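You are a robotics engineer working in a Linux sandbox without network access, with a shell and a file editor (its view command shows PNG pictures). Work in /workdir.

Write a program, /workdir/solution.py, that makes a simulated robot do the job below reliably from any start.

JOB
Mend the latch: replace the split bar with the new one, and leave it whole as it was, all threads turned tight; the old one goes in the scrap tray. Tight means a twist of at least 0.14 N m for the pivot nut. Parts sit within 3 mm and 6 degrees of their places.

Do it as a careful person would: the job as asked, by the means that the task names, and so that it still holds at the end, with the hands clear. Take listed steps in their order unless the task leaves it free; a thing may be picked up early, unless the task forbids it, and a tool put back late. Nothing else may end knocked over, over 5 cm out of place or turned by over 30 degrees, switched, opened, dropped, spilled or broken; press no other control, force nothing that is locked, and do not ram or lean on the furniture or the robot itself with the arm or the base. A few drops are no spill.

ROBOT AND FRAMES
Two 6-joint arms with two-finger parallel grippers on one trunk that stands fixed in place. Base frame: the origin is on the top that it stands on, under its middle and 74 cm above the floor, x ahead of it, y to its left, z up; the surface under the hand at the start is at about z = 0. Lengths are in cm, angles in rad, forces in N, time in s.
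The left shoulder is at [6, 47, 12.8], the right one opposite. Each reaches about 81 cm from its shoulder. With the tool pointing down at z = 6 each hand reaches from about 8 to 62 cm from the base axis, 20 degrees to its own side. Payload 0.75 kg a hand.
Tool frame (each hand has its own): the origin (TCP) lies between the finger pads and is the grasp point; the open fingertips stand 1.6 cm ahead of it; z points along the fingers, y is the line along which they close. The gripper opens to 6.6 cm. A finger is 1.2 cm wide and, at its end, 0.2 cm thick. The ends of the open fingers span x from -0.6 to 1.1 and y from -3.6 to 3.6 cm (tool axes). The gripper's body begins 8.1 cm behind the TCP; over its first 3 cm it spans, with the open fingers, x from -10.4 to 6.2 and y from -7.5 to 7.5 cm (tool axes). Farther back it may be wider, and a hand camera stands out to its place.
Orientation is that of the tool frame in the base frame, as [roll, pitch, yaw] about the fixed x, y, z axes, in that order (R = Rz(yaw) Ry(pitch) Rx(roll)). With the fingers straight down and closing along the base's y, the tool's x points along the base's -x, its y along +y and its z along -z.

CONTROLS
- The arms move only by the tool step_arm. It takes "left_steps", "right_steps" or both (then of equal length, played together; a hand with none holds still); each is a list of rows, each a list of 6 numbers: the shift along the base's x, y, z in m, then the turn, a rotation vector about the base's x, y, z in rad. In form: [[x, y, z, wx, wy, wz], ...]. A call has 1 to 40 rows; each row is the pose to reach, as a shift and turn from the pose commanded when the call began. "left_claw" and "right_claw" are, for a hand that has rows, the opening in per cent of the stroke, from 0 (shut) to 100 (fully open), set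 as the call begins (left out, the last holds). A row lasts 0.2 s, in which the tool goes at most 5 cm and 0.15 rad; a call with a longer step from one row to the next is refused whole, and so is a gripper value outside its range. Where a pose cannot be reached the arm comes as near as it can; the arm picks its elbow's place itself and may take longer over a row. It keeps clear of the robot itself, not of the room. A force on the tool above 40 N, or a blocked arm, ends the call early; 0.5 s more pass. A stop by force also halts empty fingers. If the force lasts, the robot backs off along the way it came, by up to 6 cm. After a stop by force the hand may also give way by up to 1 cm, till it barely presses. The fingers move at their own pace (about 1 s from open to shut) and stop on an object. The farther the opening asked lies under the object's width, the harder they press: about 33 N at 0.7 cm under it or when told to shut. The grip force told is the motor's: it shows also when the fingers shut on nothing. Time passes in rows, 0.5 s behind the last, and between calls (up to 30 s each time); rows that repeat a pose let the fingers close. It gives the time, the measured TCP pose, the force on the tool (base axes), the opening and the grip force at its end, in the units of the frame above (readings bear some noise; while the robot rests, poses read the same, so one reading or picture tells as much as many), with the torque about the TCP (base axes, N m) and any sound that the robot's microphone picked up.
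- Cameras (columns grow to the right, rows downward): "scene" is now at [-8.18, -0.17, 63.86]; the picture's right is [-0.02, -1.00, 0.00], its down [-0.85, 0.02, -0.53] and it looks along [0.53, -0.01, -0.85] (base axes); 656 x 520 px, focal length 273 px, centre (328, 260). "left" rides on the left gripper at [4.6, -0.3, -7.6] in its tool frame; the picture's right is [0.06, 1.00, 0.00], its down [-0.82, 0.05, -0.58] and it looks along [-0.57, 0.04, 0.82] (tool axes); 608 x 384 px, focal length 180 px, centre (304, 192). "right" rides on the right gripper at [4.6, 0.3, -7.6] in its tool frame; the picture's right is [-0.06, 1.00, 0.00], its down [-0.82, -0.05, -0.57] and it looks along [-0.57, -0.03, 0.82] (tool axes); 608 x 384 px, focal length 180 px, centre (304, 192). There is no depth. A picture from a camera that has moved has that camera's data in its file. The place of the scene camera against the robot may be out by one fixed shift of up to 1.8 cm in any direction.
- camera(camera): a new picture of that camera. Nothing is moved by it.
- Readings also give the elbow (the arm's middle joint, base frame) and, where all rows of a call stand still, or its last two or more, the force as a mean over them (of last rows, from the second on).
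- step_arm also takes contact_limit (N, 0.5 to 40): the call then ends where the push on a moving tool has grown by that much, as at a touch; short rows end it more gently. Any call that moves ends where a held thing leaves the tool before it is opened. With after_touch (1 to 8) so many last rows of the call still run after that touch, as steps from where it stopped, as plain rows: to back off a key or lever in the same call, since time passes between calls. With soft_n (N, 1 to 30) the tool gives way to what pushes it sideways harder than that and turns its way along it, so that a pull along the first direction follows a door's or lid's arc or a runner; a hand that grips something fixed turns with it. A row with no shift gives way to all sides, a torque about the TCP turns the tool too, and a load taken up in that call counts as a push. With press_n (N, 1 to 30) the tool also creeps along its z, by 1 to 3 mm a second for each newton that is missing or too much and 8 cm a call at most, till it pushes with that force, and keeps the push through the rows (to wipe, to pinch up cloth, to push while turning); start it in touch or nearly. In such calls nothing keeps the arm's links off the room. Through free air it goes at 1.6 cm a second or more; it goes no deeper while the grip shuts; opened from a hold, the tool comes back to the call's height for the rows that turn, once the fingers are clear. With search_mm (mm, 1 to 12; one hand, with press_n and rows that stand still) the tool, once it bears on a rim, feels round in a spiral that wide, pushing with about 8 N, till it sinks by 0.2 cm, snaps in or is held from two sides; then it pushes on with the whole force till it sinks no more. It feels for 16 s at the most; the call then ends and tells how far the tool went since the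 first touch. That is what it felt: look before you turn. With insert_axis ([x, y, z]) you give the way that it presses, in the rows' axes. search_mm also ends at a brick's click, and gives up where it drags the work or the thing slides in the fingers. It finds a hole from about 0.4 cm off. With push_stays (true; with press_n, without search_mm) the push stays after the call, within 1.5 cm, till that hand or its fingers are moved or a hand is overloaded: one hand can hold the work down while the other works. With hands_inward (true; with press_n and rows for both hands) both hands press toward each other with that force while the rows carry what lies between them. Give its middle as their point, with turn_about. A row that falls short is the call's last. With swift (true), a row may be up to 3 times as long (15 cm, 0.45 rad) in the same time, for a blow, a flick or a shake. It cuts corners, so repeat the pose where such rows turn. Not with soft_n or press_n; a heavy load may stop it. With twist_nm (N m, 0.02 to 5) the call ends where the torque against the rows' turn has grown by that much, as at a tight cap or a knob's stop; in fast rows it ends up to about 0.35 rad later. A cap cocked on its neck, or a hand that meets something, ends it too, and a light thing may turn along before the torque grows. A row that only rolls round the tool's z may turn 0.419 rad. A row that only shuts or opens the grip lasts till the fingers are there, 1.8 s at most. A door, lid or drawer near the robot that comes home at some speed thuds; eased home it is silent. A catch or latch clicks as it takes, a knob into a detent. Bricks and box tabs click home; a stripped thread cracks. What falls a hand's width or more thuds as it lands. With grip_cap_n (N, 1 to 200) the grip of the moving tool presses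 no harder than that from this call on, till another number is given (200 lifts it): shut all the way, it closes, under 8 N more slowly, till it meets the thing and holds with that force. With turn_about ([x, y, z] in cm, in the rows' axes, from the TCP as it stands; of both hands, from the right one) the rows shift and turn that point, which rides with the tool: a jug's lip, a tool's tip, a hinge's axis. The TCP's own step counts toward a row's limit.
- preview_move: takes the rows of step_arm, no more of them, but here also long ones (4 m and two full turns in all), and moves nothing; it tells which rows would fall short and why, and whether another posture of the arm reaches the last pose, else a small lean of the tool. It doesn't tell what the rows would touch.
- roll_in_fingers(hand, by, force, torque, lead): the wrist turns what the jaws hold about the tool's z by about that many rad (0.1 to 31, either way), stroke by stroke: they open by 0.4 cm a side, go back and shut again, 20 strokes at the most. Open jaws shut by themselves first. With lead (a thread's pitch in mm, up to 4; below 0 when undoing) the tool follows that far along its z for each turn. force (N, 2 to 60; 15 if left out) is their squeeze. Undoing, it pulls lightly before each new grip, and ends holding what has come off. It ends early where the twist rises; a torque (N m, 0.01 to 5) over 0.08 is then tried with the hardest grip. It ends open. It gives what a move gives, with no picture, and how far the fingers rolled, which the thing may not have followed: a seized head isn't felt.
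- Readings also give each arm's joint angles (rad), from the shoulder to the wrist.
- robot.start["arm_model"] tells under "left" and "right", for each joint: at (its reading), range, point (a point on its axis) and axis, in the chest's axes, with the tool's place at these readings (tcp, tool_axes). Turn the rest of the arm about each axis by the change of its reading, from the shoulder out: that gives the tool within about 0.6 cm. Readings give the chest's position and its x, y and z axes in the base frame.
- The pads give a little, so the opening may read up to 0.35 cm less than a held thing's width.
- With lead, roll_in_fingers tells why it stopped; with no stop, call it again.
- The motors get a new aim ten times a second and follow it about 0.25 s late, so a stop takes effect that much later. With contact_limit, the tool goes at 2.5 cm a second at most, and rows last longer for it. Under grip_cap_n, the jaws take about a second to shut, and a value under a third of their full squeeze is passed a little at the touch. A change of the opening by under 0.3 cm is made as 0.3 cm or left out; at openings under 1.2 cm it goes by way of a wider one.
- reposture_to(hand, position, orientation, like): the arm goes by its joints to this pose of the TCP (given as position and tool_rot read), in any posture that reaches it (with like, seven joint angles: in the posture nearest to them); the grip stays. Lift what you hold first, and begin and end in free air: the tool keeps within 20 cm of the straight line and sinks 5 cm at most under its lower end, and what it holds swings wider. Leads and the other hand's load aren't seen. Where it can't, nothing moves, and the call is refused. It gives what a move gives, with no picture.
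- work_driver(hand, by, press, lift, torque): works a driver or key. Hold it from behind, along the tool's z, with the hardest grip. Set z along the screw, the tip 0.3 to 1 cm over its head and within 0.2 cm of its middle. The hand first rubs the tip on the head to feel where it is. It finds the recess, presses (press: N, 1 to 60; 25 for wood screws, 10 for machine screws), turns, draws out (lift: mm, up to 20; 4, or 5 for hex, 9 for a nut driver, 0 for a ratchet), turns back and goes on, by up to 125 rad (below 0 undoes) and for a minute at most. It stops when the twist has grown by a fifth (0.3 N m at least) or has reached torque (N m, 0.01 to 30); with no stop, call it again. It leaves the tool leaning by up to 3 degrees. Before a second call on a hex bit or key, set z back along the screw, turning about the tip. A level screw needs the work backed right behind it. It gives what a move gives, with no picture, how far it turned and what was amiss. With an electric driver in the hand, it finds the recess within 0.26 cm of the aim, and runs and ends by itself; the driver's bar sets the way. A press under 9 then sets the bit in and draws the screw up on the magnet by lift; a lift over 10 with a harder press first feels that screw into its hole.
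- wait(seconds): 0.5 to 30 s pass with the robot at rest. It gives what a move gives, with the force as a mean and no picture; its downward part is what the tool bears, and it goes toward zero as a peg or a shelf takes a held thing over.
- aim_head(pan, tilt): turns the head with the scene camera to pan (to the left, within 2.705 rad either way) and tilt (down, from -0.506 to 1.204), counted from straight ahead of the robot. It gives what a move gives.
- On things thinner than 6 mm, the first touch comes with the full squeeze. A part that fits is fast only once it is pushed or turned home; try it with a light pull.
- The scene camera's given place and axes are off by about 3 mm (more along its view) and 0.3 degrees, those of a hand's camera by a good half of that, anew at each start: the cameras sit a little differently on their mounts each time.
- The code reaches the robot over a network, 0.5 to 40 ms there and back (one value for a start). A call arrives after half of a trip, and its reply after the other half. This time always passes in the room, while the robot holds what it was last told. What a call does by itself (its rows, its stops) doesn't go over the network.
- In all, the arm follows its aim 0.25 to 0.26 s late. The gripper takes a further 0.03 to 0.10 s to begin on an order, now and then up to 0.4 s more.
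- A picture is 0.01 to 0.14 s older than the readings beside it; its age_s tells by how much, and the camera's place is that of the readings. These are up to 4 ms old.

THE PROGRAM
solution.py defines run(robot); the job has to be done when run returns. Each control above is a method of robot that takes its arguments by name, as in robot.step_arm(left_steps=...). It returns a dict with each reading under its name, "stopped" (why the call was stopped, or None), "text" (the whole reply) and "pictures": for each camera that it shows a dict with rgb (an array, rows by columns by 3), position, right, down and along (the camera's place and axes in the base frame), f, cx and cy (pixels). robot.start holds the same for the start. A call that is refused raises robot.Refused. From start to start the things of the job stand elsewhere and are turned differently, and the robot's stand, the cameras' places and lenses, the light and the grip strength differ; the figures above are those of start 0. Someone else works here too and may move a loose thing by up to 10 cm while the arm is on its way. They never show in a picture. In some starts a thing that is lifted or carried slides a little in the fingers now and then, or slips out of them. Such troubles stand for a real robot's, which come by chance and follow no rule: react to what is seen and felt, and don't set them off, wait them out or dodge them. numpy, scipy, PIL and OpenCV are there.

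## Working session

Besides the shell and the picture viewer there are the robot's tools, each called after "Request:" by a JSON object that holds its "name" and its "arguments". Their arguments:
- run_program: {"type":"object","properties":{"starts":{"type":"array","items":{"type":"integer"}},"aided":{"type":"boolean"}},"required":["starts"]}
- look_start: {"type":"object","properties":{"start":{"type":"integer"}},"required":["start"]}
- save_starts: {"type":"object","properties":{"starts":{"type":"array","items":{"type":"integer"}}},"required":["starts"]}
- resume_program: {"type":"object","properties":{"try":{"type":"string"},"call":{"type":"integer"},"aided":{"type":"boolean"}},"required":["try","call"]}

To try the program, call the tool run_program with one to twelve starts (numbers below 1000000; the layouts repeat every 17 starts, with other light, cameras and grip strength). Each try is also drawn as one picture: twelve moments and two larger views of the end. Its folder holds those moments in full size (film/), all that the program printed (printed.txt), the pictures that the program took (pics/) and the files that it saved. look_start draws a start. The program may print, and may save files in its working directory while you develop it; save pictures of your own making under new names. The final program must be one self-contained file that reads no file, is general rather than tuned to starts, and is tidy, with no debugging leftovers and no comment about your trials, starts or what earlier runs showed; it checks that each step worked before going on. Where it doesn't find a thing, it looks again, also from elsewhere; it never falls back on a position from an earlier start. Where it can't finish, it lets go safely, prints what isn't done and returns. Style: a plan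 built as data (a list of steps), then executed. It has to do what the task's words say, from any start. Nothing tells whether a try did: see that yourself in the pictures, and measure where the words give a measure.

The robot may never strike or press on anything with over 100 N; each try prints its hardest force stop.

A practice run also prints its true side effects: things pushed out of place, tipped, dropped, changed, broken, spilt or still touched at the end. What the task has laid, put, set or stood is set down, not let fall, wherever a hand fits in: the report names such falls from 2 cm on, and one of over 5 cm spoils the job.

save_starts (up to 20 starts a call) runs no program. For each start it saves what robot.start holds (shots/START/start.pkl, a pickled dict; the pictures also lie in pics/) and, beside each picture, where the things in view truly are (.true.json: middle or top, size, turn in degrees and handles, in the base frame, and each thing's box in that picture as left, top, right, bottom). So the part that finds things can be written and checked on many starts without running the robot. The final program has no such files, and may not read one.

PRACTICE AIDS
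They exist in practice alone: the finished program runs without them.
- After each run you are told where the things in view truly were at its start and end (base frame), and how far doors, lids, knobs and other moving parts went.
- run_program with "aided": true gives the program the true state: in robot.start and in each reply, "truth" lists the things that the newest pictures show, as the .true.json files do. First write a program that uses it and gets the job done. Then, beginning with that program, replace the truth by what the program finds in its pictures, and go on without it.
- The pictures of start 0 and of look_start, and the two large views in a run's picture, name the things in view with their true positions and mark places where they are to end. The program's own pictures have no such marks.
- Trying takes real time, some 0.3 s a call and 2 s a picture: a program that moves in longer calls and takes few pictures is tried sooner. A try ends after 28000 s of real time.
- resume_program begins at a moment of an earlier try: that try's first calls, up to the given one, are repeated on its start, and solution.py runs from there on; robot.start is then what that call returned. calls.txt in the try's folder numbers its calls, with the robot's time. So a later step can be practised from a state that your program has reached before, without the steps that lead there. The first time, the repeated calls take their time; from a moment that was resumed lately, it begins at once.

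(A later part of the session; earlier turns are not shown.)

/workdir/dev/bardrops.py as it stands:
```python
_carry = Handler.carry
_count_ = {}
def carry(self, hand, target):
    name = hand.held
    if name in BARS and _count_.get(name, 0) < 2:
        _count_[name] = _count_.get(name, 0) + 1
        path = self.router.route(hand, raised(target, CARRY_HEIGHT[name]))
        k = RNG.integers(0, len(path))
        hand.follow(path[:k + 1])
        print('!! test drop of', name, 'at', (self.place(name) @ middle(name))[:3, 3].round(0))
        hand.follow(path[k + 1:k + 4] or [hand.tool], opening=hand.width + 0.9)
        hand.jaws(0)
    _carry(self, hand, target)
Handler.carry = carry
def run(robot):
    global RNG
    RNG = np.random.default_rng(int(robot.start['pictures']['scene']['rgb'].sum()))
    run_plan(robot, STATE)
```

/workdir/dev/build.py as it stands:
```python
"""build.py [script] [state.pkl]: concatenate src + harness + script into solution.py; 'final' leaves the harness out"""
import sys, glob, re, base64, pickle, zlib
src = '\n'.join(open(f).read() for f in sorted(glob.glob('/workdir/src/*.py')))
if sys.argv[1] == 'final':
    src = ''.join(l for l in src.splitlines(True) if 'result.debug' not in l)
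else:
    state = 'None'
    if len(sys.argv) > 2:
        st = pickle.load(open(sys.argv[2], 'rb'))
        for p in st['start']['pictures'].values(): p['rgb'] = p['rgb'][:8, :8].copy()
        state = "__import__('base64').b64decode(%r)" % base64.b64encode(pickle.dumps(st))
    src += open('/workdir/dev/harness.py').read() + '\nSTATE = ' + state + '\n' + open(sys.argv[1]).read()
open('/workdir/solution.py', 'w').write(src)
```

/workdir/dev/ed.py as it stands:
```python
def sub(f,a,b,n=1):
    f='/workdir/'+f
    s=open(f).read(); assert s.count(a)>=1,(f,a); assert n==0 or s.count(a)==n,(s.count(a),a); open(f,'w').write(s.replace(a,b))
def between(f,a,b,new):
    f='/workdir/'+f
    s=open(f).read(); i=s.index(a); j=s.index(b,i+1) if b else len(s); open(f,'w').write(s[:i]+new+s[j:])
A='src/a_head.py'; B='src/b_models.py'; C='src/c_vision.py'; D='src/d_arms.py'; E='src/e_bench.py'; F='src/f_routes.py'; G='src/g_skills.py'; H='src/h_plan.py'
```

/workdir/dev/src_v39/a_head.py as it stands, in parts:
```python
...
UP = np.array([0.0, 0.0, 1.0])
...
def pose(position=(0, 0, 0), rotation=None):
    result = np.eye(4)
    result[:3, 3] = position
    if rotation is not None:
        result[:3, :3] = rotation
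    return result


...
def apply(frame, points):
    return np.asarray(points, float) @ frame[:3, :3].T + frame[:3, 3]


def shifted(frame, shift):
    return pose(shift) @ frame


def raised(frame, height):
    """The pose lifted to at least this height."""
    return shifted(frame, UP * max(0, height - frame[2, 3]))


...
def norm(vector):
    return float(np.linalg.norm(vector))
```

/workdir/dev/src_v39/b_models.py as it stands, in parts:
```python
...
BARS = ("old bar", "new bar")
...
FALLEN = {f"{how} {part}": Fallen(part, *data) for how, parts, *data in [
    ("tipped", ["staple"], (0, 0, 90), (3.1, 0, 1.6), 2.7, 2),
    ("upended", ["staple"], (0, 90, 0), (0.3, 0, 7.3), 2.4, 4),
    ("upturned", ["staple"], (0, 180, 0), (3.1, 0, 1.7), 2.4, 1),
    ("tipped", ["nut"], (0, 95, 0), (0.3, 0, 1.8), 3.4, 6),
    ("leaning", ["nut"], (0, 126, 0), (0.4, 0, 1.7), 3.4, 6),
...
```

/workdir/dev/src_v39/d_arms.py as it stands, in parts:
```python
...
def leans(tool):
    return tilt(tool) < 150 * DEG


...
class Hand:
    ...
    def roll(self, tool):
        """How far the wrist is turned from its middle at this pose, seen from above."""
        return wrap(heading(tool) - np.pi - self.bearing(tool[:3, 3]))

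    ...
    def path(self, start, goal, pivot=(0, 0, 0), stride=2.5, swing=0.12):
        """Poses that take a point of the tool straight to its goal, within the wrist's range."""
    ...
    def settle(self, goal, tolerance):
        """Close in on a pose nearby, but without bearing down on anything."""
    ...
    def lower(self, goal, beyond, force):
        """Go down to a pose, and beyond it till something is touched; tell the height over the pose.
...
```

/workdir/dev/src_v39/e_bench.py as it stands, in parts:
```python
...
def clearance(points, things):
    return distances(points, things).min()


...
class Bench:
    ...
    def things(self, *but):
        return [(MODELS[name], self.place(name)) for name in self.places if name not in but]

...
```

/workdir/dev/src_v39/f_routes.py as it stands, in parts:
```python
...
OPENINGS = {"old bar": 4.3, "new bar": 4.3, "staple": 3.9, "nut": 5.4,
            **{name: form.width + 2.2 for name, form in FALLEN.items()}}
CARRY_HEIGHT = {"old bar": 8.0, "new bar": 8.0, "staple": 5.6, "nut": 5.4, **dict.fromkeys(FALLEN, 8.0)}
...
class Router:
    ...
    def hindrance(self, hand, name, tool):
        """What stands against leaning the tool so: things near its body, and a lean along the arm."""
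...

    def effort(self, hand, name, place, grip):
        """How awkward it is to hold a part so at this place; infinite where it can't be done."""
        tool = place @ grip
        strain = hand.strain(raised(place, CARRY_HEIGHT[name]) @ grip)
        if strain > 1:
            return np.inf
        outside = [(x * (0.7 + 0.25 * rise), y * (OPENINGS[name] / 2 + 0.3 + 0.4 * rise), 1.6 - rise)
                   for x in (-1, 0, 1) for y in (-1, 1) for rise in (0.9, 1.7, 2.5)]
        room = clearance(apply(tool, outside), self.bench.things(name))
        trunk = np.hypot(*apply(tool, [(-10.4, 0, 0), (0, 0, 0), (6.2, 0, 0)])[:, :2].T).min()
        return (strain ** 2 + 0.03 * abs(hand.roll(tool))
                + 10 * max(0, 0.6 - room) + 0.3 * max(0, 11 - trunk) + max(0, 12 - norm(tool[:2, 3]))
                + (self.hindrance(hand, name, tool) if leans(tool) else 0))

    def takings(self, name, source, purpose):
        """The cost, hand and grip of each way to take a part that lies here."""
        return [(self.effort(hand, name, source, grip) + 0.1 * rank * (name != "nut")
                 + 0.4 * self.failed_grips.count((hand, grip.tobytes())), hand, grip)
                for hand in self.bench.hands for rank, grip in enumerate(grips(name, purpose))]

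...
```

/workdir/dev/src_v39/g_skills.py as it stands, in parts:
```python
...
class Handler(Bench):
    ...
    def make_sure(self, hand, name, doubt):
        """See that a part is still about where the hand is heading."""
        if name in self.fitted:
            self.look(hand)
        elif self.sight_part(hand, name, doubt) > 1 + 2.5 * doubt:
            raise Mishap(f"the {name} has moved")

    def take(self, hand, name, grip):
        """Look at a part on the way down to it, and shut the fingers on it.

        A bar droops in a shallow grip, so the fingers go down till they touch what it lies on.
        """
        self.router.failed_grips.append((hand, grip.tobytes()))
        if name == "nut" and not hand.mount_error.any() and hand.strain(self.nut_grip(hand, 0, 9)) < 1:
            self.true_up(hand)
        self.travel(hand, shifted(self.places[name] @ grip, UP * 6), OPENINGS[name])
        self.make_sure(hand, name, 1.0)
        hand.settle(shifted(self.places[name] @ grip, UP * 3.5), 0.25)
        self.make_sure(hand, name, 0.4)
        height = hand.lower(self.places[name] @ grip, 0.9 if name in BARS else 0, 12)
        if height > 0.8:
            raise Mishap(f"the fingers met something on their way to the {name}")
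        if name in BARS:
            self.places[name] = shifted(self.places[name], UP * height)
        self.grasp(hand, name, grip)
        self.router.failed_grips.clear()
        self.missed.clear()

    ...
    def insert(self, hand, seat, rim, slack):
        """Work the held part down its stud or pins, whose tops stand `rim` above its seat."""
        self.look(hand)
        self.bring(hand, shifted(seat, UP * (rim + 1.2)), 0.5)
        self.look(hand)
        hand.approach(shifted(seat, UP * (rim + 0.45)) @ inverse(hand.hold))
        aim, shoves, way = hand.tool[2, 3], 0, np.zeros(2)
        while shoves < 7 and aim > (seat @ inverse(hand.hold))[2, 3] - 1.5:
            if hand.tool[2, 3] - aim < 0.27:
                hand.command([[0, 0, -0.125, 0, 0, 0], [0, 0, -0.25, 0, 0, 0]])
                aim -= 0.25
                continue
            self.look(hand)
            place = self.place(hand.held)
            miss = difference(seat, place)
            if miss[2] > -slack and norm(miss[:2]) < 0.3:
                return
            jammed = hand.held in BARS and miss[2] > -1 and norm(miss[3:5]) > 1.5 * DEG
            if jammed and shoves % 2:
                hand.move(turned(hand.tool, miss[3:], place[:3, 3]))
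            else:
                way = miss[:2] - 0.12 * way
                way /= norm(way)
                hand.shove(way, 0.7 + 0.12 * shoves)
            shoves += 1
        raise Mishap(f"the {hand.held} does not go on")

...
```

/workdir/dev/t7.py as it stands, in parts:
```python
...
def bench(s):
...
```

```bash
cd /workdir && python3 dev/l.py 039_start7 209 227 "new bar" 140; python3 dev/l.py 039_start12 255 290 "new bar" 140 | tail -22
```

```text
#209 l t460 2x[0 0 -0.25 0 0 0.] p [37.64,17.46,4.79] r [-3.116,0.126,1.728] F [1.0,2.0,12.7] w 2.74
#210 l t461 2x[0 0 -0.25 0 0 0.] p [37.65,17.46,4.78] r [-3.117,0.127,1.726] F [-2.0,2.9,14.6] w 2.74
#211 camera left new bar[38.7,5.9,4.9] y-85.0 t3
   fit402 new bar sup 0.96 ext 101 at [37.7 6.46 2.87] yaw 5.4 tilt 3.1
#212 l t464 8x[0.04 0.06 -0.01 0 0 -0.] p [37.68,17.46,4.74] r [-3.128,0.125,1.718] F [0.5,0.3,13.2] w 2.74
#213 camera left new bar[38.7,5.9,4.9] y-85.0 t3
   fit405 new bar sup 0.96 ext 101 at [37.72 6.46 2.85] yaw 5.2 tilt 3.1
#214 l t467 8x[-0.02 0.08 -0.01 0 0 -0.] p [37.66,17.64,4.29] r [-3.119,0.119,1.721] F [1.5,-0.9,3.0] w 2.74
#215 l t468 2x[0 0 -0.25 0 0 0.] p [37.69,17.55,3.99] r [-3.115,0.12,1.723] F [1.4,0.5,2.6] w 2.74
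#216 l t469 2x[0 0 -0.25 0 0 0.] p [37.7,17.53,3.94] r [-3.115,0.12,1.723] F [-0.5,0.8,8.4] w 2.74
#217 l t470 2x[0 0 -0.25 0 0 0.] p [37.7,17.54,3.94] r [-3.115,0.122,1.723] F [-0.2,0.2,13.1] w 2.74
#218 camera left new bar[38.7,6.0,4.5] y-85.0 t1
   fit407 new bar sup 0.96 ext 105 at [37.75 6.51 2.43] yaw 5.5 tilt 1.1
#219 l t472 8x[0.09 0 0 0 0 -0.] p [37.73,17.52,3.94] r [-3.133,0.122,1.714] F [-2.4,3.0,9.4] w 2.74
#220 camera left new bar[38.7,6.0,4.5] y-85.0 t1
   fit409 new bar sup 0.95 ext 105 at [37.76 6.5 2.46] yaw 5.2 tilt 1.2
#221 l t475 8x[-0.08 0.07 -0.01 0 0 -0.] p [37.67,17.63,3.94] r [-3.121,0.117,1.716] F [0.0,0.4,12.0] w 2.74
#222 camera left new bar[38.7,6.1,4.5] y-85.0 t1
   fit411 new bar sup 0.95 ext 106 at [37.69 6.61 2.42] yaw 5.2 tilt 1.1
#223 l t478 8x[0.11 -0.05 0.01 0 -0.01 -0.] p [37.78,17.52,3.97] r [-3.138,0.13,1.719] F [-2.6,2.4,8.2] w 2.74
#224 camera left new bar[38.8,6.0,4.6] y-85.0 t1
   fit413 new bar sup 0.96 ext 106 at [37.89 6.5 2.53] yaw 5.5 tilt 1.2
#225 l t480 8x[-0.09 0.09 -0.01 0 0 -0.] p [37.68,17.61,3.93] r [-3.122,0.114,1.716] F [1.3,0.5,12.7] w 2.74
#226 camera left new bar[38.7,6.0,4.5] y-85.0 t1
   fit415 new bar sup 0.96 ext 106 at [37.71 6.6 2.43] yaw 5.2 tilt 1.0
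#227 l t483 8x[0.13 -0.06 0.01 0 -0.01 -0.] p [37.8,17.53,3.94] r [-3.131,0.126,1.716] F [-1.1,1.8,7.2] w 2.74
Mishap: the new bar does not go on
#272 l t579 2x[0 0 -0.25 0 0 0.] p [38.07,7.58,6.41] r [3.128,-0.026,1.64] F [0.1,-0.6,1.8] w 2.75
#273 l t580 2x[0 0 -0.25 0 0 0.] p [38.0,7.66,6.1] r [3.129,-0.028,1.64] F [1.7,-1.3,0.5] w 2.75
#274 l t581 2x[0 0 -0.25 0 0 0.] p [38.01,7.64,5.85] r [3.129,-0.028,1.64] F [-0.8,0.6,0.7] w 2.75
#275 l t582 2x[0 0 -0.25 0 0 0.] p [38.04,7.62,5.7] r [3.128,-0.028,1.64] F [1.0,0.0,2.8] w 2.75
#276 l t583 2x[0 0 -0.25 0 0 0.] p [38.03,7.62,5.43] r [3.128,-0.026,1.641] F [1.7,0.5,1.8] w 2.75
#277 l t584 2x[0 0 -0.25 0 0 0.] p [38.03,7.62,5.23] r [3.128,-0.026,1.641] F [1.1,0.0,1.3] w 2.75
#278 l t585 2x[0 0 -0.25 0 0 0.] p [38.0,7.61,5.12] r [3.128,-0.026,1.641] F [1.6,-1.2,6.4] w 2.75
#279 l t586 2x[0 0 -0.25 0 0 0.] p [38.0,7.61,5.12] r [3.126,-0.026,1.641] F [1.5,-0.5,11.1] w 2.75
#280 camera left new bar[38.9,-4.1,5.6] y-84.0 t0
   fit408 new bar sup 0.96 ext 118 at [38.29 -3.71 3.54] yaw 5.8 tilt 0.3
#281 l t588 8x[-0.02 0.07 0 0 0 -0.] p [37.9,7.74,4.54] r [3.131,-0.043,1.635] F [-1.6,4.7,1.3] w 2.75
#282 l t589 2x[0 0 -0.25 0 0 0.] p [37.91,7.71,4.3] r [3.131,-0.043,1.635] F [-2.0,2.0,1.1] w 2.75
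#283 l t590 2x[0 0 -0.25 0 0 0.] p [37.95,7.67,4.17] r [3.13,-0.042,1.636] F [0.6,0.1,1.3] w 2.75
#284 l t591 2x[0 0 -0.25 0 0 0.] p [37.94,7.67,4.1] r [3.129,-0.04,1.635] F [0.9,1.2,3.6] w 2.75
#285 l t592 2x[0 0 -0.25 0 0 0.] p [37.98,7.67,3.84] r [3.126,-0.037,1.636] F [0.6,0.3,3.3] w 2.75
#286 l t593 2x[0 0 -0.25 0 0 0.] p [38.0,7.67,3.72] r [3.126,-0.037,1.636] F [0.5,1.2,7.2] w 2.75
#287 l t594 2x[0 0 -0.25 0 0 0.] p [38.0,7.67,3.72] r [3.126,-0.037,1.636] F [0.6,1.4,12.6] w 2.75
#288 camera left new bar[38.8,-4.0,4.2] y-85.0 t0
   fit410 new bar sup 0.96 ext 119 at [38.16 -3.65 2.12] yaw 5.3 tilt 0.4
#289 l t595 1x[0 0 0.5 0 0 0.] p [38.0,7.67,3.72] r [3.126,-0.035,1.637] F [-1.0,2.7,4.5] w 2.75
#290 camera left new bar[38.8,-4.0,4.2] y-85.0 t0
   fit412 new bar sup 0.95 ext 119 at [38.16 -3.65 2.12] yaw 5.3 tilt 0.4
```

```bash
cd /workdir && python3 - <<'EOF'
import sys; sys.path.insert(0,'dev')
from ed import *
sub(G,'''        """Work the held part down its stud or pins, whose tops stand `rim` above its seat."""
''','''        """Work the held part down its stud or pins, whose tops stand `rim` above its seat.

        In a deep grip the fingertips reach the board before a bar does, so its slack grows as it goes.
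        """
''')
sub(G,'''            if miss[2] > -slack and norm(miss[:2]) < 0.3:''','''            if miss[2] > -slack - 0.07 * shoves * (hand.held in BARS) and norm(miss[:2]) < 0.3:''')
between(F,'''    def effort(''','''    def takings(''','''    def finger_room(self, name, tool):
        """How far the open fingers stay from other things, up to as far as is of use."""
        outside = [(x * (0.7 + 0.25 * rise), y * (OPENINGS[name] / 2 + 0.3 + 0.4 * rise), 1.6 - rise)
                   for x in (-1, 0, 1) for y in (-1, 1) for rise in (0.9, 1.7, 2.5)]
        return min(0.6, clearance(apply(tool, outside), self.bench.things(name)))

    def way_in(self, name, grip):
        """The tool's pose for a grip; off its middle where a fallen part lies close beside something."""
        return max((self.bench.places[name] @ grip @ pose((0, aside, 0))
                    for aside in ((0, -0.65, 0.65) if name in FALLEN else (0,))),
                   key=lambda tool: self.finger_room(name, tool))

    def effort(self, hand, name, place, grip):
        """How awkward it is to hold a part so at this place; infinite where it can't be done."""
        tool = place @ grip
        strain = hand.strain(raised(place, CARRY_HEIGHT[name]) @ grip)
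        if strain > 1:
            return np.inf
        trunk = np.hypot(*apply(tool, [(-10.4, 0, 0), (0, 0, 0), (6.2, 0, 0)])[:, :2].T).min()
        return (strain ** 2 + 0.03 * abs(hand.roll(tool)) + 10 * (0.6 - self.finger_room(name, tool))
                + 0.3 * max(0, 11 - trunk) + max(0, 12 - norm(tool[:2, 3]))
                + (self.hindrance(hand, name, tool) if leans(tool) else 0))

''')
sub(G,'''        hand.settle(shifted(self.places[name] @ grip, UP * 3.5), 0.25)
        self.make_sure(hand, name, 0.4)
        height = hand.lower(self.places[name] @ grip, 0.9 if name in BARS else 0, 12)''','''        hand.settle(shifted(self.router.way_in(name, grip), UP * 3.5), 0.25)
        self.make_sure(hand, name, 0.4)
        height = hand.lower(self.router.way_in(name, grip), 0.9 if name in BARS else 0, 12)''')
EOF
python3 dev/build.py dev/bardrops.py
```

```text
(no output)
```

Request:
{"name": "run_program", "arguments": {"starts": [6,1,3,4,5,10,11,13], "aided": true}}

```text
start 6: the program ran to its end; ended at 777 s after 336 calls; force stops 0; side effects: latch scrap was pushed out of place; picture: runs/040_start6/film.png
truly, at the start (base frame, cm): new bar middle [12.5, -20.9, 2.0], turned -33.0 degrees; latch staple middle [38.3, -18.0, 3.6], turned -90.0 degrees; latch keeper middle [34.9, -26.6, 3.6], turned -90.0 degrees; pivot nut middle [37.7, -2.0, 4.9], turned -90.0 degrees; split bar middle [37.7, -14.0, 4.2], turned -90.0 degrees; latch scrap top [36.7, -42.0, 0.4], turned -90.0 degrees; scrap tray middle [36.7, -42.0, 1.5], turned -90.0 degrees; drum clamp plate middle [24.4, 54.8, 2.2], turned -90.0 degrees; setting plate middle [24.4, 60.0, 2.1], turned -90.0 degrees; shoe spring middle [26.3, 32.9, 1.4], turned -90.0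 degrees; shoe spring middle [22.5, 32.9, 1.4], turned -90.0 degrees; front shoe middle [24.4, 27.1, 2.5], turned -90.0 degrees
truly, at the end (base frame, cm): new bar middle [12.5, -20.9, 2.0], turned -33.0 degrees; latch staple middle [32.4, -15.0, 3.6], turned 0.0 degrees; latch keeper middle [34.9, -26.6, 3.6], turned -90.0 degrees; pivot nut middle [33.5, 0.6, 3.5], turned 120.0 degrees; split bar middle [19.6, -8.1, 1.4], turned 110.0 degrees; latch scrap top [25.2, -2.7, 3.4], turned 19.0 degrees; front shoe middle [24.4, 27.1, 2.5], turned -90.0 degrees; shoe spring middle [22.5, 32.9, 1.4], turned -90.0 degrees; shoe spring middle [26.3, 32.9, 1.4], turned -90.0 degrees; drum clamp plate middle [24.4, 54.8, 2.2], turned -90.0 degrees; latch leaflet middle [57.5, -7.8, 13.3], turned -93.0 degrees; scrap tray middle [25.1, -2.5, 4.4], turned 19.0 degrees; setting plate middle [24.4, 60.0, 2.1], turned -90.0 degrees
#128 !! test drop of old bar at [ 34. -36.   9.]
#130 Mishap: the old bar slipped out of the right hand
#135 Mishap: what seemed to be the right-tipped old bar is the left-tipped old bar
#143 Mishap: the fingers met something on their way to the left-tipped old bar
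#152 !! old bar went [ 33.8 -34.2   1.4] -> [ 33.8 -34.    9.2] tilt 89
#152 !! tray went [ 36.7 -42.    1.5] -> [ 36.5 -41.1   9.2] tilt 1
#154 !! old bar went [ 33.8 -34.    9.2] -> [ 36.2 -41.7   9.8] tilt 89
#154 !! tray went [ 36.5 -41.1   9.2] -> [ 39.1 -48.7   9.7] tilt 3
#154 Mishap: the tray is not where it was
#161 Mishap: the tray is nowhere to be seen
#168 Mishap: the tray is nowhere to be seen
#171 !! old bar went [ 36.4 -41.7   9.8] -> [19.6 -8.3  8.8] tilt 90
#171 !! tray went [ 39.3 -48.8   9.7] -> [25.2 -3.2  8.9] tilt 1
#182 !! old bar went [19.6 -8.3  8.8] -> [19.6 -8.1  1.4] tilt 90
#182 !! tray went [25.2 -3.2  8.9] -> [25.1 -2.5  4.4] tilt 11
#206 Mishap: the tray is nowhere to be seen
#232 Mishap: the tray is nowhere to be seen
#258 Mishap: the tray is nowhere to be seen
#284 Mishap: the tray is nowhere to be seen
#310 Mishap: the tray is nowhere to be seen
#336 Mishap: the tray is nowhere to be seen
#336 Not done lay the split bar in the scrap tray

start 1: the program ran to its end; ended at 905 s after 402 calls; force stops 0; side effects: none; picture: runs/040_start1/film.png
truly, at the start (base frame, cm): new bar middle [14.8, 13.3, 2.0], turned 68.0 degrees; latch staple middle [38.3, 2.0, 3.6], turned -90.0 degrees; latch keeper middle [35.0, -6.6, 3.6], turned -90.0 degrees; pivot nut middle [37.7, 18.0, 4.9], turned -90.0 degrees; split bar middle [37.7, 6.0, 4.2], turned -90.0 degrees; latch scrap top [36.7, -22.0, 0.4], turned -90.0 degrees; scrap tray middle [36.7, -22.0, 1.5], turned -90.0 degrees; latch leaflet middle [58.7, 12.2, 13.3], turned -90.0 degrees; front shoe middle [24.4, 47.1, 2.5], turned -90.0 degrees; shoe spring middle [26.3, 52.9, 1.4], turned -90.0 degrees; shoe spring middle [22.5, 52.9, 1.4], turned -90.0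 degrees
truly, at the end (base frame, cm): new bar middle [37.6, 6.1, 4.2], turned -90.0 degrees; latch staple middle [38.3, 2.0, 3.6], turned -90.0 degrees; latch keeper middle [35.0, -6.6, 3.6], turned -90.0 degrees; pivot nut middle [37.7, 18.0, 4.9], turned 150.0 degrees; split bar middle [36.5, -22.4, 1.8], turned 180.0 degrees; latch scrap top [36.7, -22.0, 0.4], turned -90.0 degrees; front shoe middle [24.4, 47.1, 2.5], turned -90.0 degrees; shoe spring middle [26.3, 52.9, 1.4], turned -90.0 degrees; shoe spring middle [22.5, 52.9, 1.4], turned -90.0 degrees; scrap tray middle [36.7, -22.0, 1.5], turned -90.0 degrees; latch leaflet middle [58.7, 12.2, 13.3], turned -90.0 degrees; drum clamp plate middle [24.4, 74.8, 2.2], turned -90.0 degrees
#119 !! test drop of old bar at [21.  0.  8.]
#121 Mishap: the old bar slipped out of the left hand
#136 !! test drop of old bar at [ 30. -14.   9.]
#138 Mishap: the old bar slipped out of the right hand
#151 !! old bar went [ 31.3 -11.4   1.4] -> [ 31.2 -10.8   9.7] tilt 91
#153 !! old bar went [ 31.2 -10.8   9.7] -> [ 36.2 -21.7  10.5] tilt 89
#159 !! old bar went [ 36.2 -21.7  10.5] -> [ 36.5 -22.4   1.8] tilt 90
#171 !! test drop of new bar at [20. 13.  8.]
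#173 Mishap: the new bar slipped out of the left hand
#182 Mishap: the new bar has moved
#192 !! test drop of new bar at [28. 10.  8.]
#194 Mishap: the new bar slipped out of the left hand
#207 !! new bar went [23.5  7.6  1.4] -> [23.4  7.7  9.5] tilt 90
#209 !! new bar went [23.4  7.7  9.5] -> [15.9 13.   9.8] tilt 46
#216 !! new bar went [15.9 13.   9.8] -> [13.6 11.9  2. ] tilt 0
ALL DONE [0, 0]

start 3: the program ran to its end; ended at 742 s after 379 calls; force stops 0; side effects: none; picture: runs/040_start3/film.png
truly, at the start (base frame, cm): new bar middle [16.0, -16.4, 2.0], turned 48.0 degrees; latch staple middle [38.3, -18.0, 3.6], turned -90.0 degrees; latch keeper middle [35.0, -26.6, 3.6], turned -90.0 degrees; pivot nut middle [37.7, -2.0, 4.9], turned -90.0 degrees; split bar middle [37.7, -14.0, 4.2], turned -90.0 degrees; latch scrap top [36.7, -42.0, 0.4], turned -90.0 degrees; drum clamp plate middle [24.4, 54.8, 2.2], turned -90.0 degrees; setting plate middle [24.4, 60.0, 2.1], turned -90.0 degrees; shoe spring middle [26.3, 32.9, 1.4], turned -90.0 degrees; shoe spring middle [22.5, 32.9, 1.4], turned -90.0 degrees; front shoe middle [24.4, 27.1, 2.5], turned -90.0 degrees; scrap tray middle [36.7, -42.0, 1.5], turned -90.0 degrees
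truly, at the end (base frame, cm): new bar middle [37.7, -14.0, 4.2], turned -90.0 degrees; latch staple middle [38.3, -18.0, 3.6], turned -90.0 degrees; latch keeper middle [35.0, -26.6, 3.6], turned -90.0 degrees; pivot nut middle [37.7, -2.0, 4.9], turned -114.0 degrees; split bar middle [36.0, -41.8, 1.8], turned 0.0 degrees; latch scrap top [36.7, -42.0, 0.4], turned -90.0 degrees; front shoe middle [24.4, 27.1, 2.5], turned -90.0 degrees; shoe spring middle [22.5, 32.9, 1.4], turned -90.0 degrees; shoe spring middle [26.3, 32.9, 1.4], turned -90.0 degrees; scrap tray middle [36.7, -42.0, 1.5], turned -90.0 degrees; drum clamp plate middle [24.4, 54.8, 2.2], turned -90.0 degrees; setting plate middle [24.4, 60.0, 2.1], turned -90.0 degrees
#115 !! test drop of old bar at [ 34. -34.   9.]
#117 Mishap: the old bar slipped out of the right hand
#130 !! old bar went [ 32.3 -32.1   1.4] -> [ 32.6 -32.   10.1] tilt 90
#132 !! old bar went [ 32.6 -32.   10.1] -> [ 36.5 -41.8  10.5] tilt 90
#138 !! old bar went [ 36.5 -41.8  10.5] -> [ 36.  -41.8   1.8] tilt 90
#147 !! test drop of new bar at [ 16. -17.   8.]
#149 Mishap: the new bar slipped out of the right hand
#162 !! test drop of new bar at [ 37. -14.   7.]
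#164 Mishap: the new bar slipped out of the right hand
#178 !! new bar went [ 39.6 -13.3   3.6] -> [ 39.7 -13.3   9.1] tilt 90
#180 !! new bar went [ 39.7 -13.3   9.1] -> [14.  -4.5  9.6] tilt 47
#187 !! new bar went [14.  -4.5  9.6] -> [15.5 -5.3  2. ] tilt 0
ALL DONE [0, 0]

start 4: the program ran to its end; ended at 931 s after 434 calls; force stops 0; side effects: none; picture: runs/040_start4/film.png
truly, at the start (base frame, cm): new bar middle [16.2, 6.2, 2.0], turned -85.0 degrees; latch staple middle [38.3, 2.0, 3.6], turned -90.0 degrees; latch keeper middle [35.0, -6.6, 3.6], turned -90.0 degrees; pivot nut middle [37.7, 18.0, 4.9], turned -90.0 degrees; split bar middle [37.7, 6.0, 4.2], turned -90.0 degrees; latch scrap top [36.7, -22.0, 0.4], turned -90.0 degrees; latch leaflet middle [57.7, 20.0, 13.3], turned -86.0 degrees; scrap tray middle [36.7, -22.0, 1.5], turned -90.0 degrees; front shoe middle [24.4, 47.1, 2.5], turned -90.0 degrees; shoe spring middle [26.3, 52.9, 1.4], turned -90.0 degrees; shoe spring middle [22.5, 52.9, 1.4], turned -90.0 degrees
truly, at the end (base frame, cm): new bar middle [37.7, 6.1, 4.2], turned -90.0 degrees; latch staple middle [38.3, 2.0, 3.6], turned -90.0 degrees; latch keeper middle [35.0, -6.6, 3.6], turned -90.0 degrees; pivot nut middle [37.7, 18.0, 4.9], turned 155.0 degrees; split bar middle [37.0, -21.9, 1.8], turned -179.0 degrees; latch scrap top [36.7, -22.0, 0.4], turned -90.0 degrees; front shoe middle [24.4, 47.1, 2.5], turned -90.0 degrees; shoe spring middle [22.5, 52.9, 1.4], turned -90.0 degrees; scrap tray middle [36.7, -22.0, 1.5], turned -90.0 degrees; latch leaflet middle [57.7, 20.0, 13.3], turned -86.0 degrees
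#114 !! test drop of old bar at [38.  6.  8.]
#116 Mishap: the old bar slipped out of the left hand
#124 Mishap: what seemed to be the right-tipped old bar is the old bar
#127 Mishap: the old bar is not where it was
#140 !! old bar went [40.9  6.2  3.6] -> [40.8  6.2  9.2] tilt 91
#142 !! old bar went [40.8  6.2  9.2] -> [23.5 -2.4 10.1] tilt 89
#148 !! old bar went [23.5 -2.4 10.1] -> [23.4 -2.3  1.4] tilt 90
#158 !! old bar went [23.4 -2.3  1.4] -> [23.4 -2.2  9.5] tilt 90
#160 !! old bar went [23.4 -2.2  9.5] -> [ 33.7 -21.7  10.5] tilt 89
#165 Mishap: something is in the way of the right-tipped old bar
#176 Mishap: something is in the way of the right-tipped old bar
#187 Mishap: something is in the way of the right-tipped old bar
#193 !! old bar went [ 35.8 -21.9   9.9] -> [23.6 10.3  8.4] tilt 89
#198 !! old bar went [23.6 10.3  8.4] -> [23.4 10.6  1.4] tilt 90
#201 Mishap: what seemed to be the right-tipped old bar is the left-tipped old bar
#210 !! old bar went [23.4 10.6  1.4] -> [23.5 10.9  9.2] tilt 91
#212 !! old bar went [23.5 10.9  9.2] -> [ 36.7 -21.8  11.8] tilt 88
#219 !! old bar went [ 36.7 -21.8  11.8] -> [ 37.  -21.9   1.8] tilt 90
#230 !! test drop of new bar at [38.  6.  7.]
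#232 Mishap: the new bar slipped out of the left hand
#247 !! test drop of new bar at [38.  5.  8.]
#249 Mishap: the new bar slipped out of the left hand
ALL DONE [0, 0]

start 5: the program ran to its end; ended at 962 s after 432 calls; force stops 0; side effects: none; picture: runs/040_start5/film.png
truly, at the start (base frame, cm): new bar middle [17.2, -0.2, 2.0], turned -75.0 degrees; latch staple middle [38.3, 2.0, 3.6], turned -90.0 degrees; latch keeper middle [35.0, -6.6, 3.6], turned -90.0 degrees; pivot nut middle [37.7, 18.0, 4.9], turned -90.0 degrees; split bar middle [37.7, 6.0, 4.2], turned -90.0 degrees; latch scrap top [36.7, -22.0, 0.4], turned -90.0 degrees; scrap tray middle [36.7, -22.0, 1.5], turned -90.0 degrees; latch leaflet middle [58.0, 7.2, 13.3], turned -85.0 degrees; front shoe middle [24.4, 47.1, 2.5], turned -90.0 degrees; shoe spring middle [26.3, 52.9, 1.4], turned -90.0 degrees; shoe spring middle [22.5, 52.9, 1.4], turned -90.0 degrees
truly, at the end (base frame, cm): new bar middle [37.7, 6.0, 4.2], turned -90.0 degrees; latch staple middle [38.3, 2.0, 3.6], turned -90.0 degrees; latch keeper middle [35.0, -6.6, 3.6], turned -90.0 degrees; pivot nut middle [37.7, 18.0, 4.9], turned 139.0 degrees; split bar middle [36.6, -21.9, 2.4], turned 0.0 degrees; latch scrap top [36.7, -22.0, 0.4], turned -90.0 degrees; front shoe middle [24.4, 47.1, 2.5], turned -90.0 degrees; shoe spring middle [26.3, 52.9, 1.4], turned -90.0 degrees; shoe spring middle [22.5, 52.9, 1.4], turned -90.0 degrees; scrap tray middle [36.7, -22.0, 1.5], turned -90.0 degrees
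#118 !! test drop of old bar at [23. 12.  9.]
#120 Mishap: the old bar slipped out of the left hand
#136 !! test drop of old bar at [25. -4. 10.]
#138 Mishap: the old bar slipped out of the right hand
#159 Mishap: something is in the way of the old bar
#176 !! old bar went [23.4 -0.3  2. ] -> [23.2  5.   2. ] tilt 0
#176 Mishap: the old bar has moved
#179 !! old bar went [23.2  5.   2. ] -> [23.1  7.1  2. ] tilt 0
#205 !! test drop of new bar at [38.  6.  8.]
#207 Mishap: the new bar slipped out of the left hand
#225 !! test drop of new bar at [38.  6.  8.]
#227 Mishap: the new bar slipped out of the left hand
#232 Mishap: the left-tipped new bar has moved
#240 !! new bar went [41.6  6.4  3.6] -> [41.2  6.5  8.8] tilt 91
#242 !! new bar went [41.2  6.5  8.8] -> [17.5 12.4 10.1] tilt 49
#249 !! new bar went [17.5 12.4 10.1] -> [15.3 12.2  2. ] tilt 0
ALL DONE [0, 0]

start 10: the program ran to its end; ended at 863 s after 398 calls; force stops 0; side effects: none; picture: runs/040_start10/film.png
truly, at the start (base frame, cm): new bar middle [16.6, -9.9, 2.0], turned -56.0 degrees; latch staple middle [38.3, -13.0, 3.6], turned -90.0 degrees; latch keeper middle [35.0, -21.6, 3.6], turned -90.0 degrees; pivot nut middle [37.7, 3.0, 4.9], turned -90.0 degrees; split bar middle [37.7, -9.0, 4.2], turned -90.0 degrees; latch scrap top [36.7, -37.0, 0.4], turned -90.0 degrees; scrap tray middle [36.7, -37.0, 1.5], turned -90.0 degrees; front shoe middle [24.4, 32.1, 2.5], turned -90.0 degrees; latch leaflet middle [61.8, -8.7, 13.3], turned -91.0 degrees; shoe spring middle [26.3, 37.9, 1.4], turned -90.0 degrees; shoe spring middle [22.5, 37.9, 1.4], turned -90.0 degrees
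truly, at the end (base frame, cm): new bar middle [37.6, -9.0, 4.2], turned -90.0 degrees; latch staple middle [38.3, -13.0, 3.6], turned -90.0 degrees; latch keeper middle [35.0, -21.6, 3.6], turned -90.0 degrees; pivot nut middle [37.7, 3.0, 4.9], turned 128.0 degrees; split bar middle [36.6, -36.8, 1.8], turned -180.0 degrees; latch scrap top [36.7, -37.0, 0.4], turned -90.0 degrees; front shoe middle [24.4, 32.1, 2.5], turned -90.0 degrees; shoe spring middle [22.5, 37.9, 1.4], turned -90.0 degrees; shoe spring middle [26.3, 37.9, 1.4], turned -90.0 degrees; scrap tray middle [36.7, -37.0, 1.5], turned -90.0 degrees; drum clamp plate middle [24.4, 59.8, 2.2], turned -90.0 degrees; setting plate middle [24.4, 65.0, 2.1], turned -90.0 degrees
#129 !! test drop of old bar at [25.  3. 10.]
#131 Mishap: the old bar slipped out of the left hand
#146 !! test drop of old bar at [ 26. -19.   9.]
#148 Mishap: the old bar slipped out of the right hand
#161 !! old bar went [ 24.6 -16.2   3.2] -> [ 24.7 -16.4   9.8] tilt 90
#163 !! old bar went [ 24.7 -16.4   9.8] -> [ 36.  -36.7   9.6] tilt 90
#169 !! old bar went [ 36.  -36.7   9.6] -> [ 36.6 -36.8   1.8] tilt 90
#178 !! test drop of new bar at [21. -9.  8.]
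#180 Mishap: the new bar slipped out of the right hand
#186 Mishap: the new bar has moved
#199 !! test drop of new bar at [26. -9.  8.]
#201 Mishap: the new bar slipped out of the left hand
#209 !! new bar went [26.9 -8.3  2. ] -> [25.4 -2.6  2. ] tilt 0
#209 Mishap: the new bar has moved
ALL DONE [0, 0]

start 11: the program ran to its end; ended at 1333 s after 244 calls; force stops 0; side effects: none; picture: runs/040_start11/film.png
truly, at the start (base frame, cm): new bar middle [34.3, 25.3, 2.0], turned 1.0 degrees; latch staple middle [38.3, 2.0, 3.6], turned -90.0 degrees; latch keeper middle [34.9, -6.6, 3.6], turned -90.0 degrees; pivot nut middle [37.7, 18.0, 4.9], turned -90.0 degrees; split bar middle [37.7, 6.0, 4.2], turned -90.0 degrees; latch scrap top [35.2, -15.7, 0.4], turned 93.0 degrees; scrap tray middle [35.2, -15.7, 1.5], turned 93.0 degrees; latch leaflet middle [62.5, 6.9, 13.3], turned -87.0 degrees; front shoe middle [24.4, 47.1, 2.5], turned -90.0 degrees; shoe spring middle [26.3, 52.9, 1.4], turned -90.0 degrees; shoe spring middle [22.5, 52.9, 1.4], turned -90.0 degrees
truly, at the end (base frame, cm): new bar middle [34.3, 25.3, 2.0], turned 1.0 degrees; latch staple middle [31.8, 5.1, 3.6], turned 180.0 degrees; latch keeper middle [35.0, -6.6, 3.6], turned -91.0 degrees; pivot nut middle [33.1, 20.4, 3.5], turned -46.0 degrees; split bar middle [26.5, -10.2, 3.6], turned -178.0 degrees; latch scrap top [35.1, -16.0, 0.4], turned 92.0 degrees; scrap tray middle [35.1, -16.0, 1.5], turned 92.0 degrees; front shoe middle [24.4, 47.1, 2.5], turned -90.0 degrees; shoe spring middle [26.3, 52.9, 1.4], turned -90.0 degrees; shoe spring middle [22.5, 52.9, 1.4], turned -90.0 degrees; latch leaflet middle [62.5, 6.9, 13.3], turned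 -87.0 degrees
#115 !! test drop of old bar at [17.  4.  8.]
#117 Mishap: the old bar slipped out of the left hand
#134 !! test drop of old bar at [28. -7.  8.]
#136 Mishap: the old bar slipped out of the right hand
#152 Mishap: the fingers met something on their way to the old bar
#162 Mishap: the fingers did not get hold of the old bar
#173 Mishap: the old bar is not where it was
#181 Mishap: the old bar is not where it was
#194 Mishap: the old bar is not where it was
#201 Mishap: the old bar is not where it was
#210 Mishap: the old bar is not where it was
#223 Mishap: the fingers met something on their way to the old bar
#227 Mishap: the old bar is not where it was
#243 Mishap: the fingers did not get hold of the old bar
#244 Not done lay the split bar in the scrap tray

start 13: the program ran to its end; ended at 861 s after 381 calls; force stops 0; side effects: none; picture: runs/040_start13/film.png
truly, at the start (base frame, cm): new bar middle [18.4, 14.3, 2.0], turned 51.0 degrees; latch staple middle [38.3, 2.0, 3.6], turned -90.0 degrees; latch keeper middle [34.9, -6.6, 3.6], turned -90.0 degrees; pivot nut middle [37.7, 18.0, 4.9], turned -90.0 degrees; split bar middle [37.7, 6.0, 4.2], turned -90.0 degrees; latch scrap top [36.7, -22.0, 0.4], turned -90.0 degrees; scrap tray middle [36.7, -22.0, 1.5], turned -90.0 degrees; latch leaflet middle [58.6, 8.1, 13.3], turned -82.0 degrees; front shoe middle [24.4, 47.1, 2.5], turned -90.0 degrees; shoe spring middle [26.3, 52.9, 1.4], turned -90.0 degrees; shoe spring middle [22.5, 52.9, 1.4], turned -90.0 degrees
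truly, at the end (base frame, cm): new bar middle [37.6, 6.1, 4.2], turned -90.0 degrees; latch staple middle [38.3, 2.0, 3.6], turned -90.0 degrees; latch keeper middle [34.9, -6.6, 3.6], turned -90.0 degrees; pivot nut middle [37.7, 18.0, 4.9], turned 147.0 degrees; split bar middle [36.7, -22.2, 1.8], turned 179.0 degrees; latch scrap top [36.7, -22.0, 0.4], turned -90.0 degrees; front shoe middle [24.4, 47.1, 2.5], turned -90.0 degrees; shoe spring middle [26.3, 52.9, 1.4], turned -90.0 degrees; scrap tray middle [36.7, -22.0, 1.5], turned -90.0 degrees; drum clamp plate middle [24.4, 74.8, 2.2], turned -90.0 degrees
#117 !! test drop of old bar at [31.  4.  8.]
#119 Mishap: the old bar slipped out of the left hand
#128 Mishap: what seemed to be the left-tipped old bar is the old bar
#136 Mishap: the fingers did not get hold of the old bar
#140 !! old bar went [35.8  4.1  6.2] -> [36.6  3.9  5.2] tilt 88
#152 !! old bar went [36.6  3.9  5.2] -> [36.3  3.6  8.8] tilt 90
#156 !! old bar went [36.5  4.4  9.8] -> [ 36.5 -22.   10.6] tilt 90
#163 !! old bar went [ 36.5 -22.   10.6] -> [ 36.7 -22.2   1.8] tilt 90
#175 !! test drop of new bar at [30.  9.  8.]
#177 Mishap: the new bar slipped out of the left hand
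#195 !! test drop of new bar at [27.  8.  9.]
#197 Mishap: the new bar slipped out of the left hand
#203 !! new bar went [25.8  7.2  5.4] -> [24.7  5.6  5.3] tilt 14
ALL DONE [0, 0]
```

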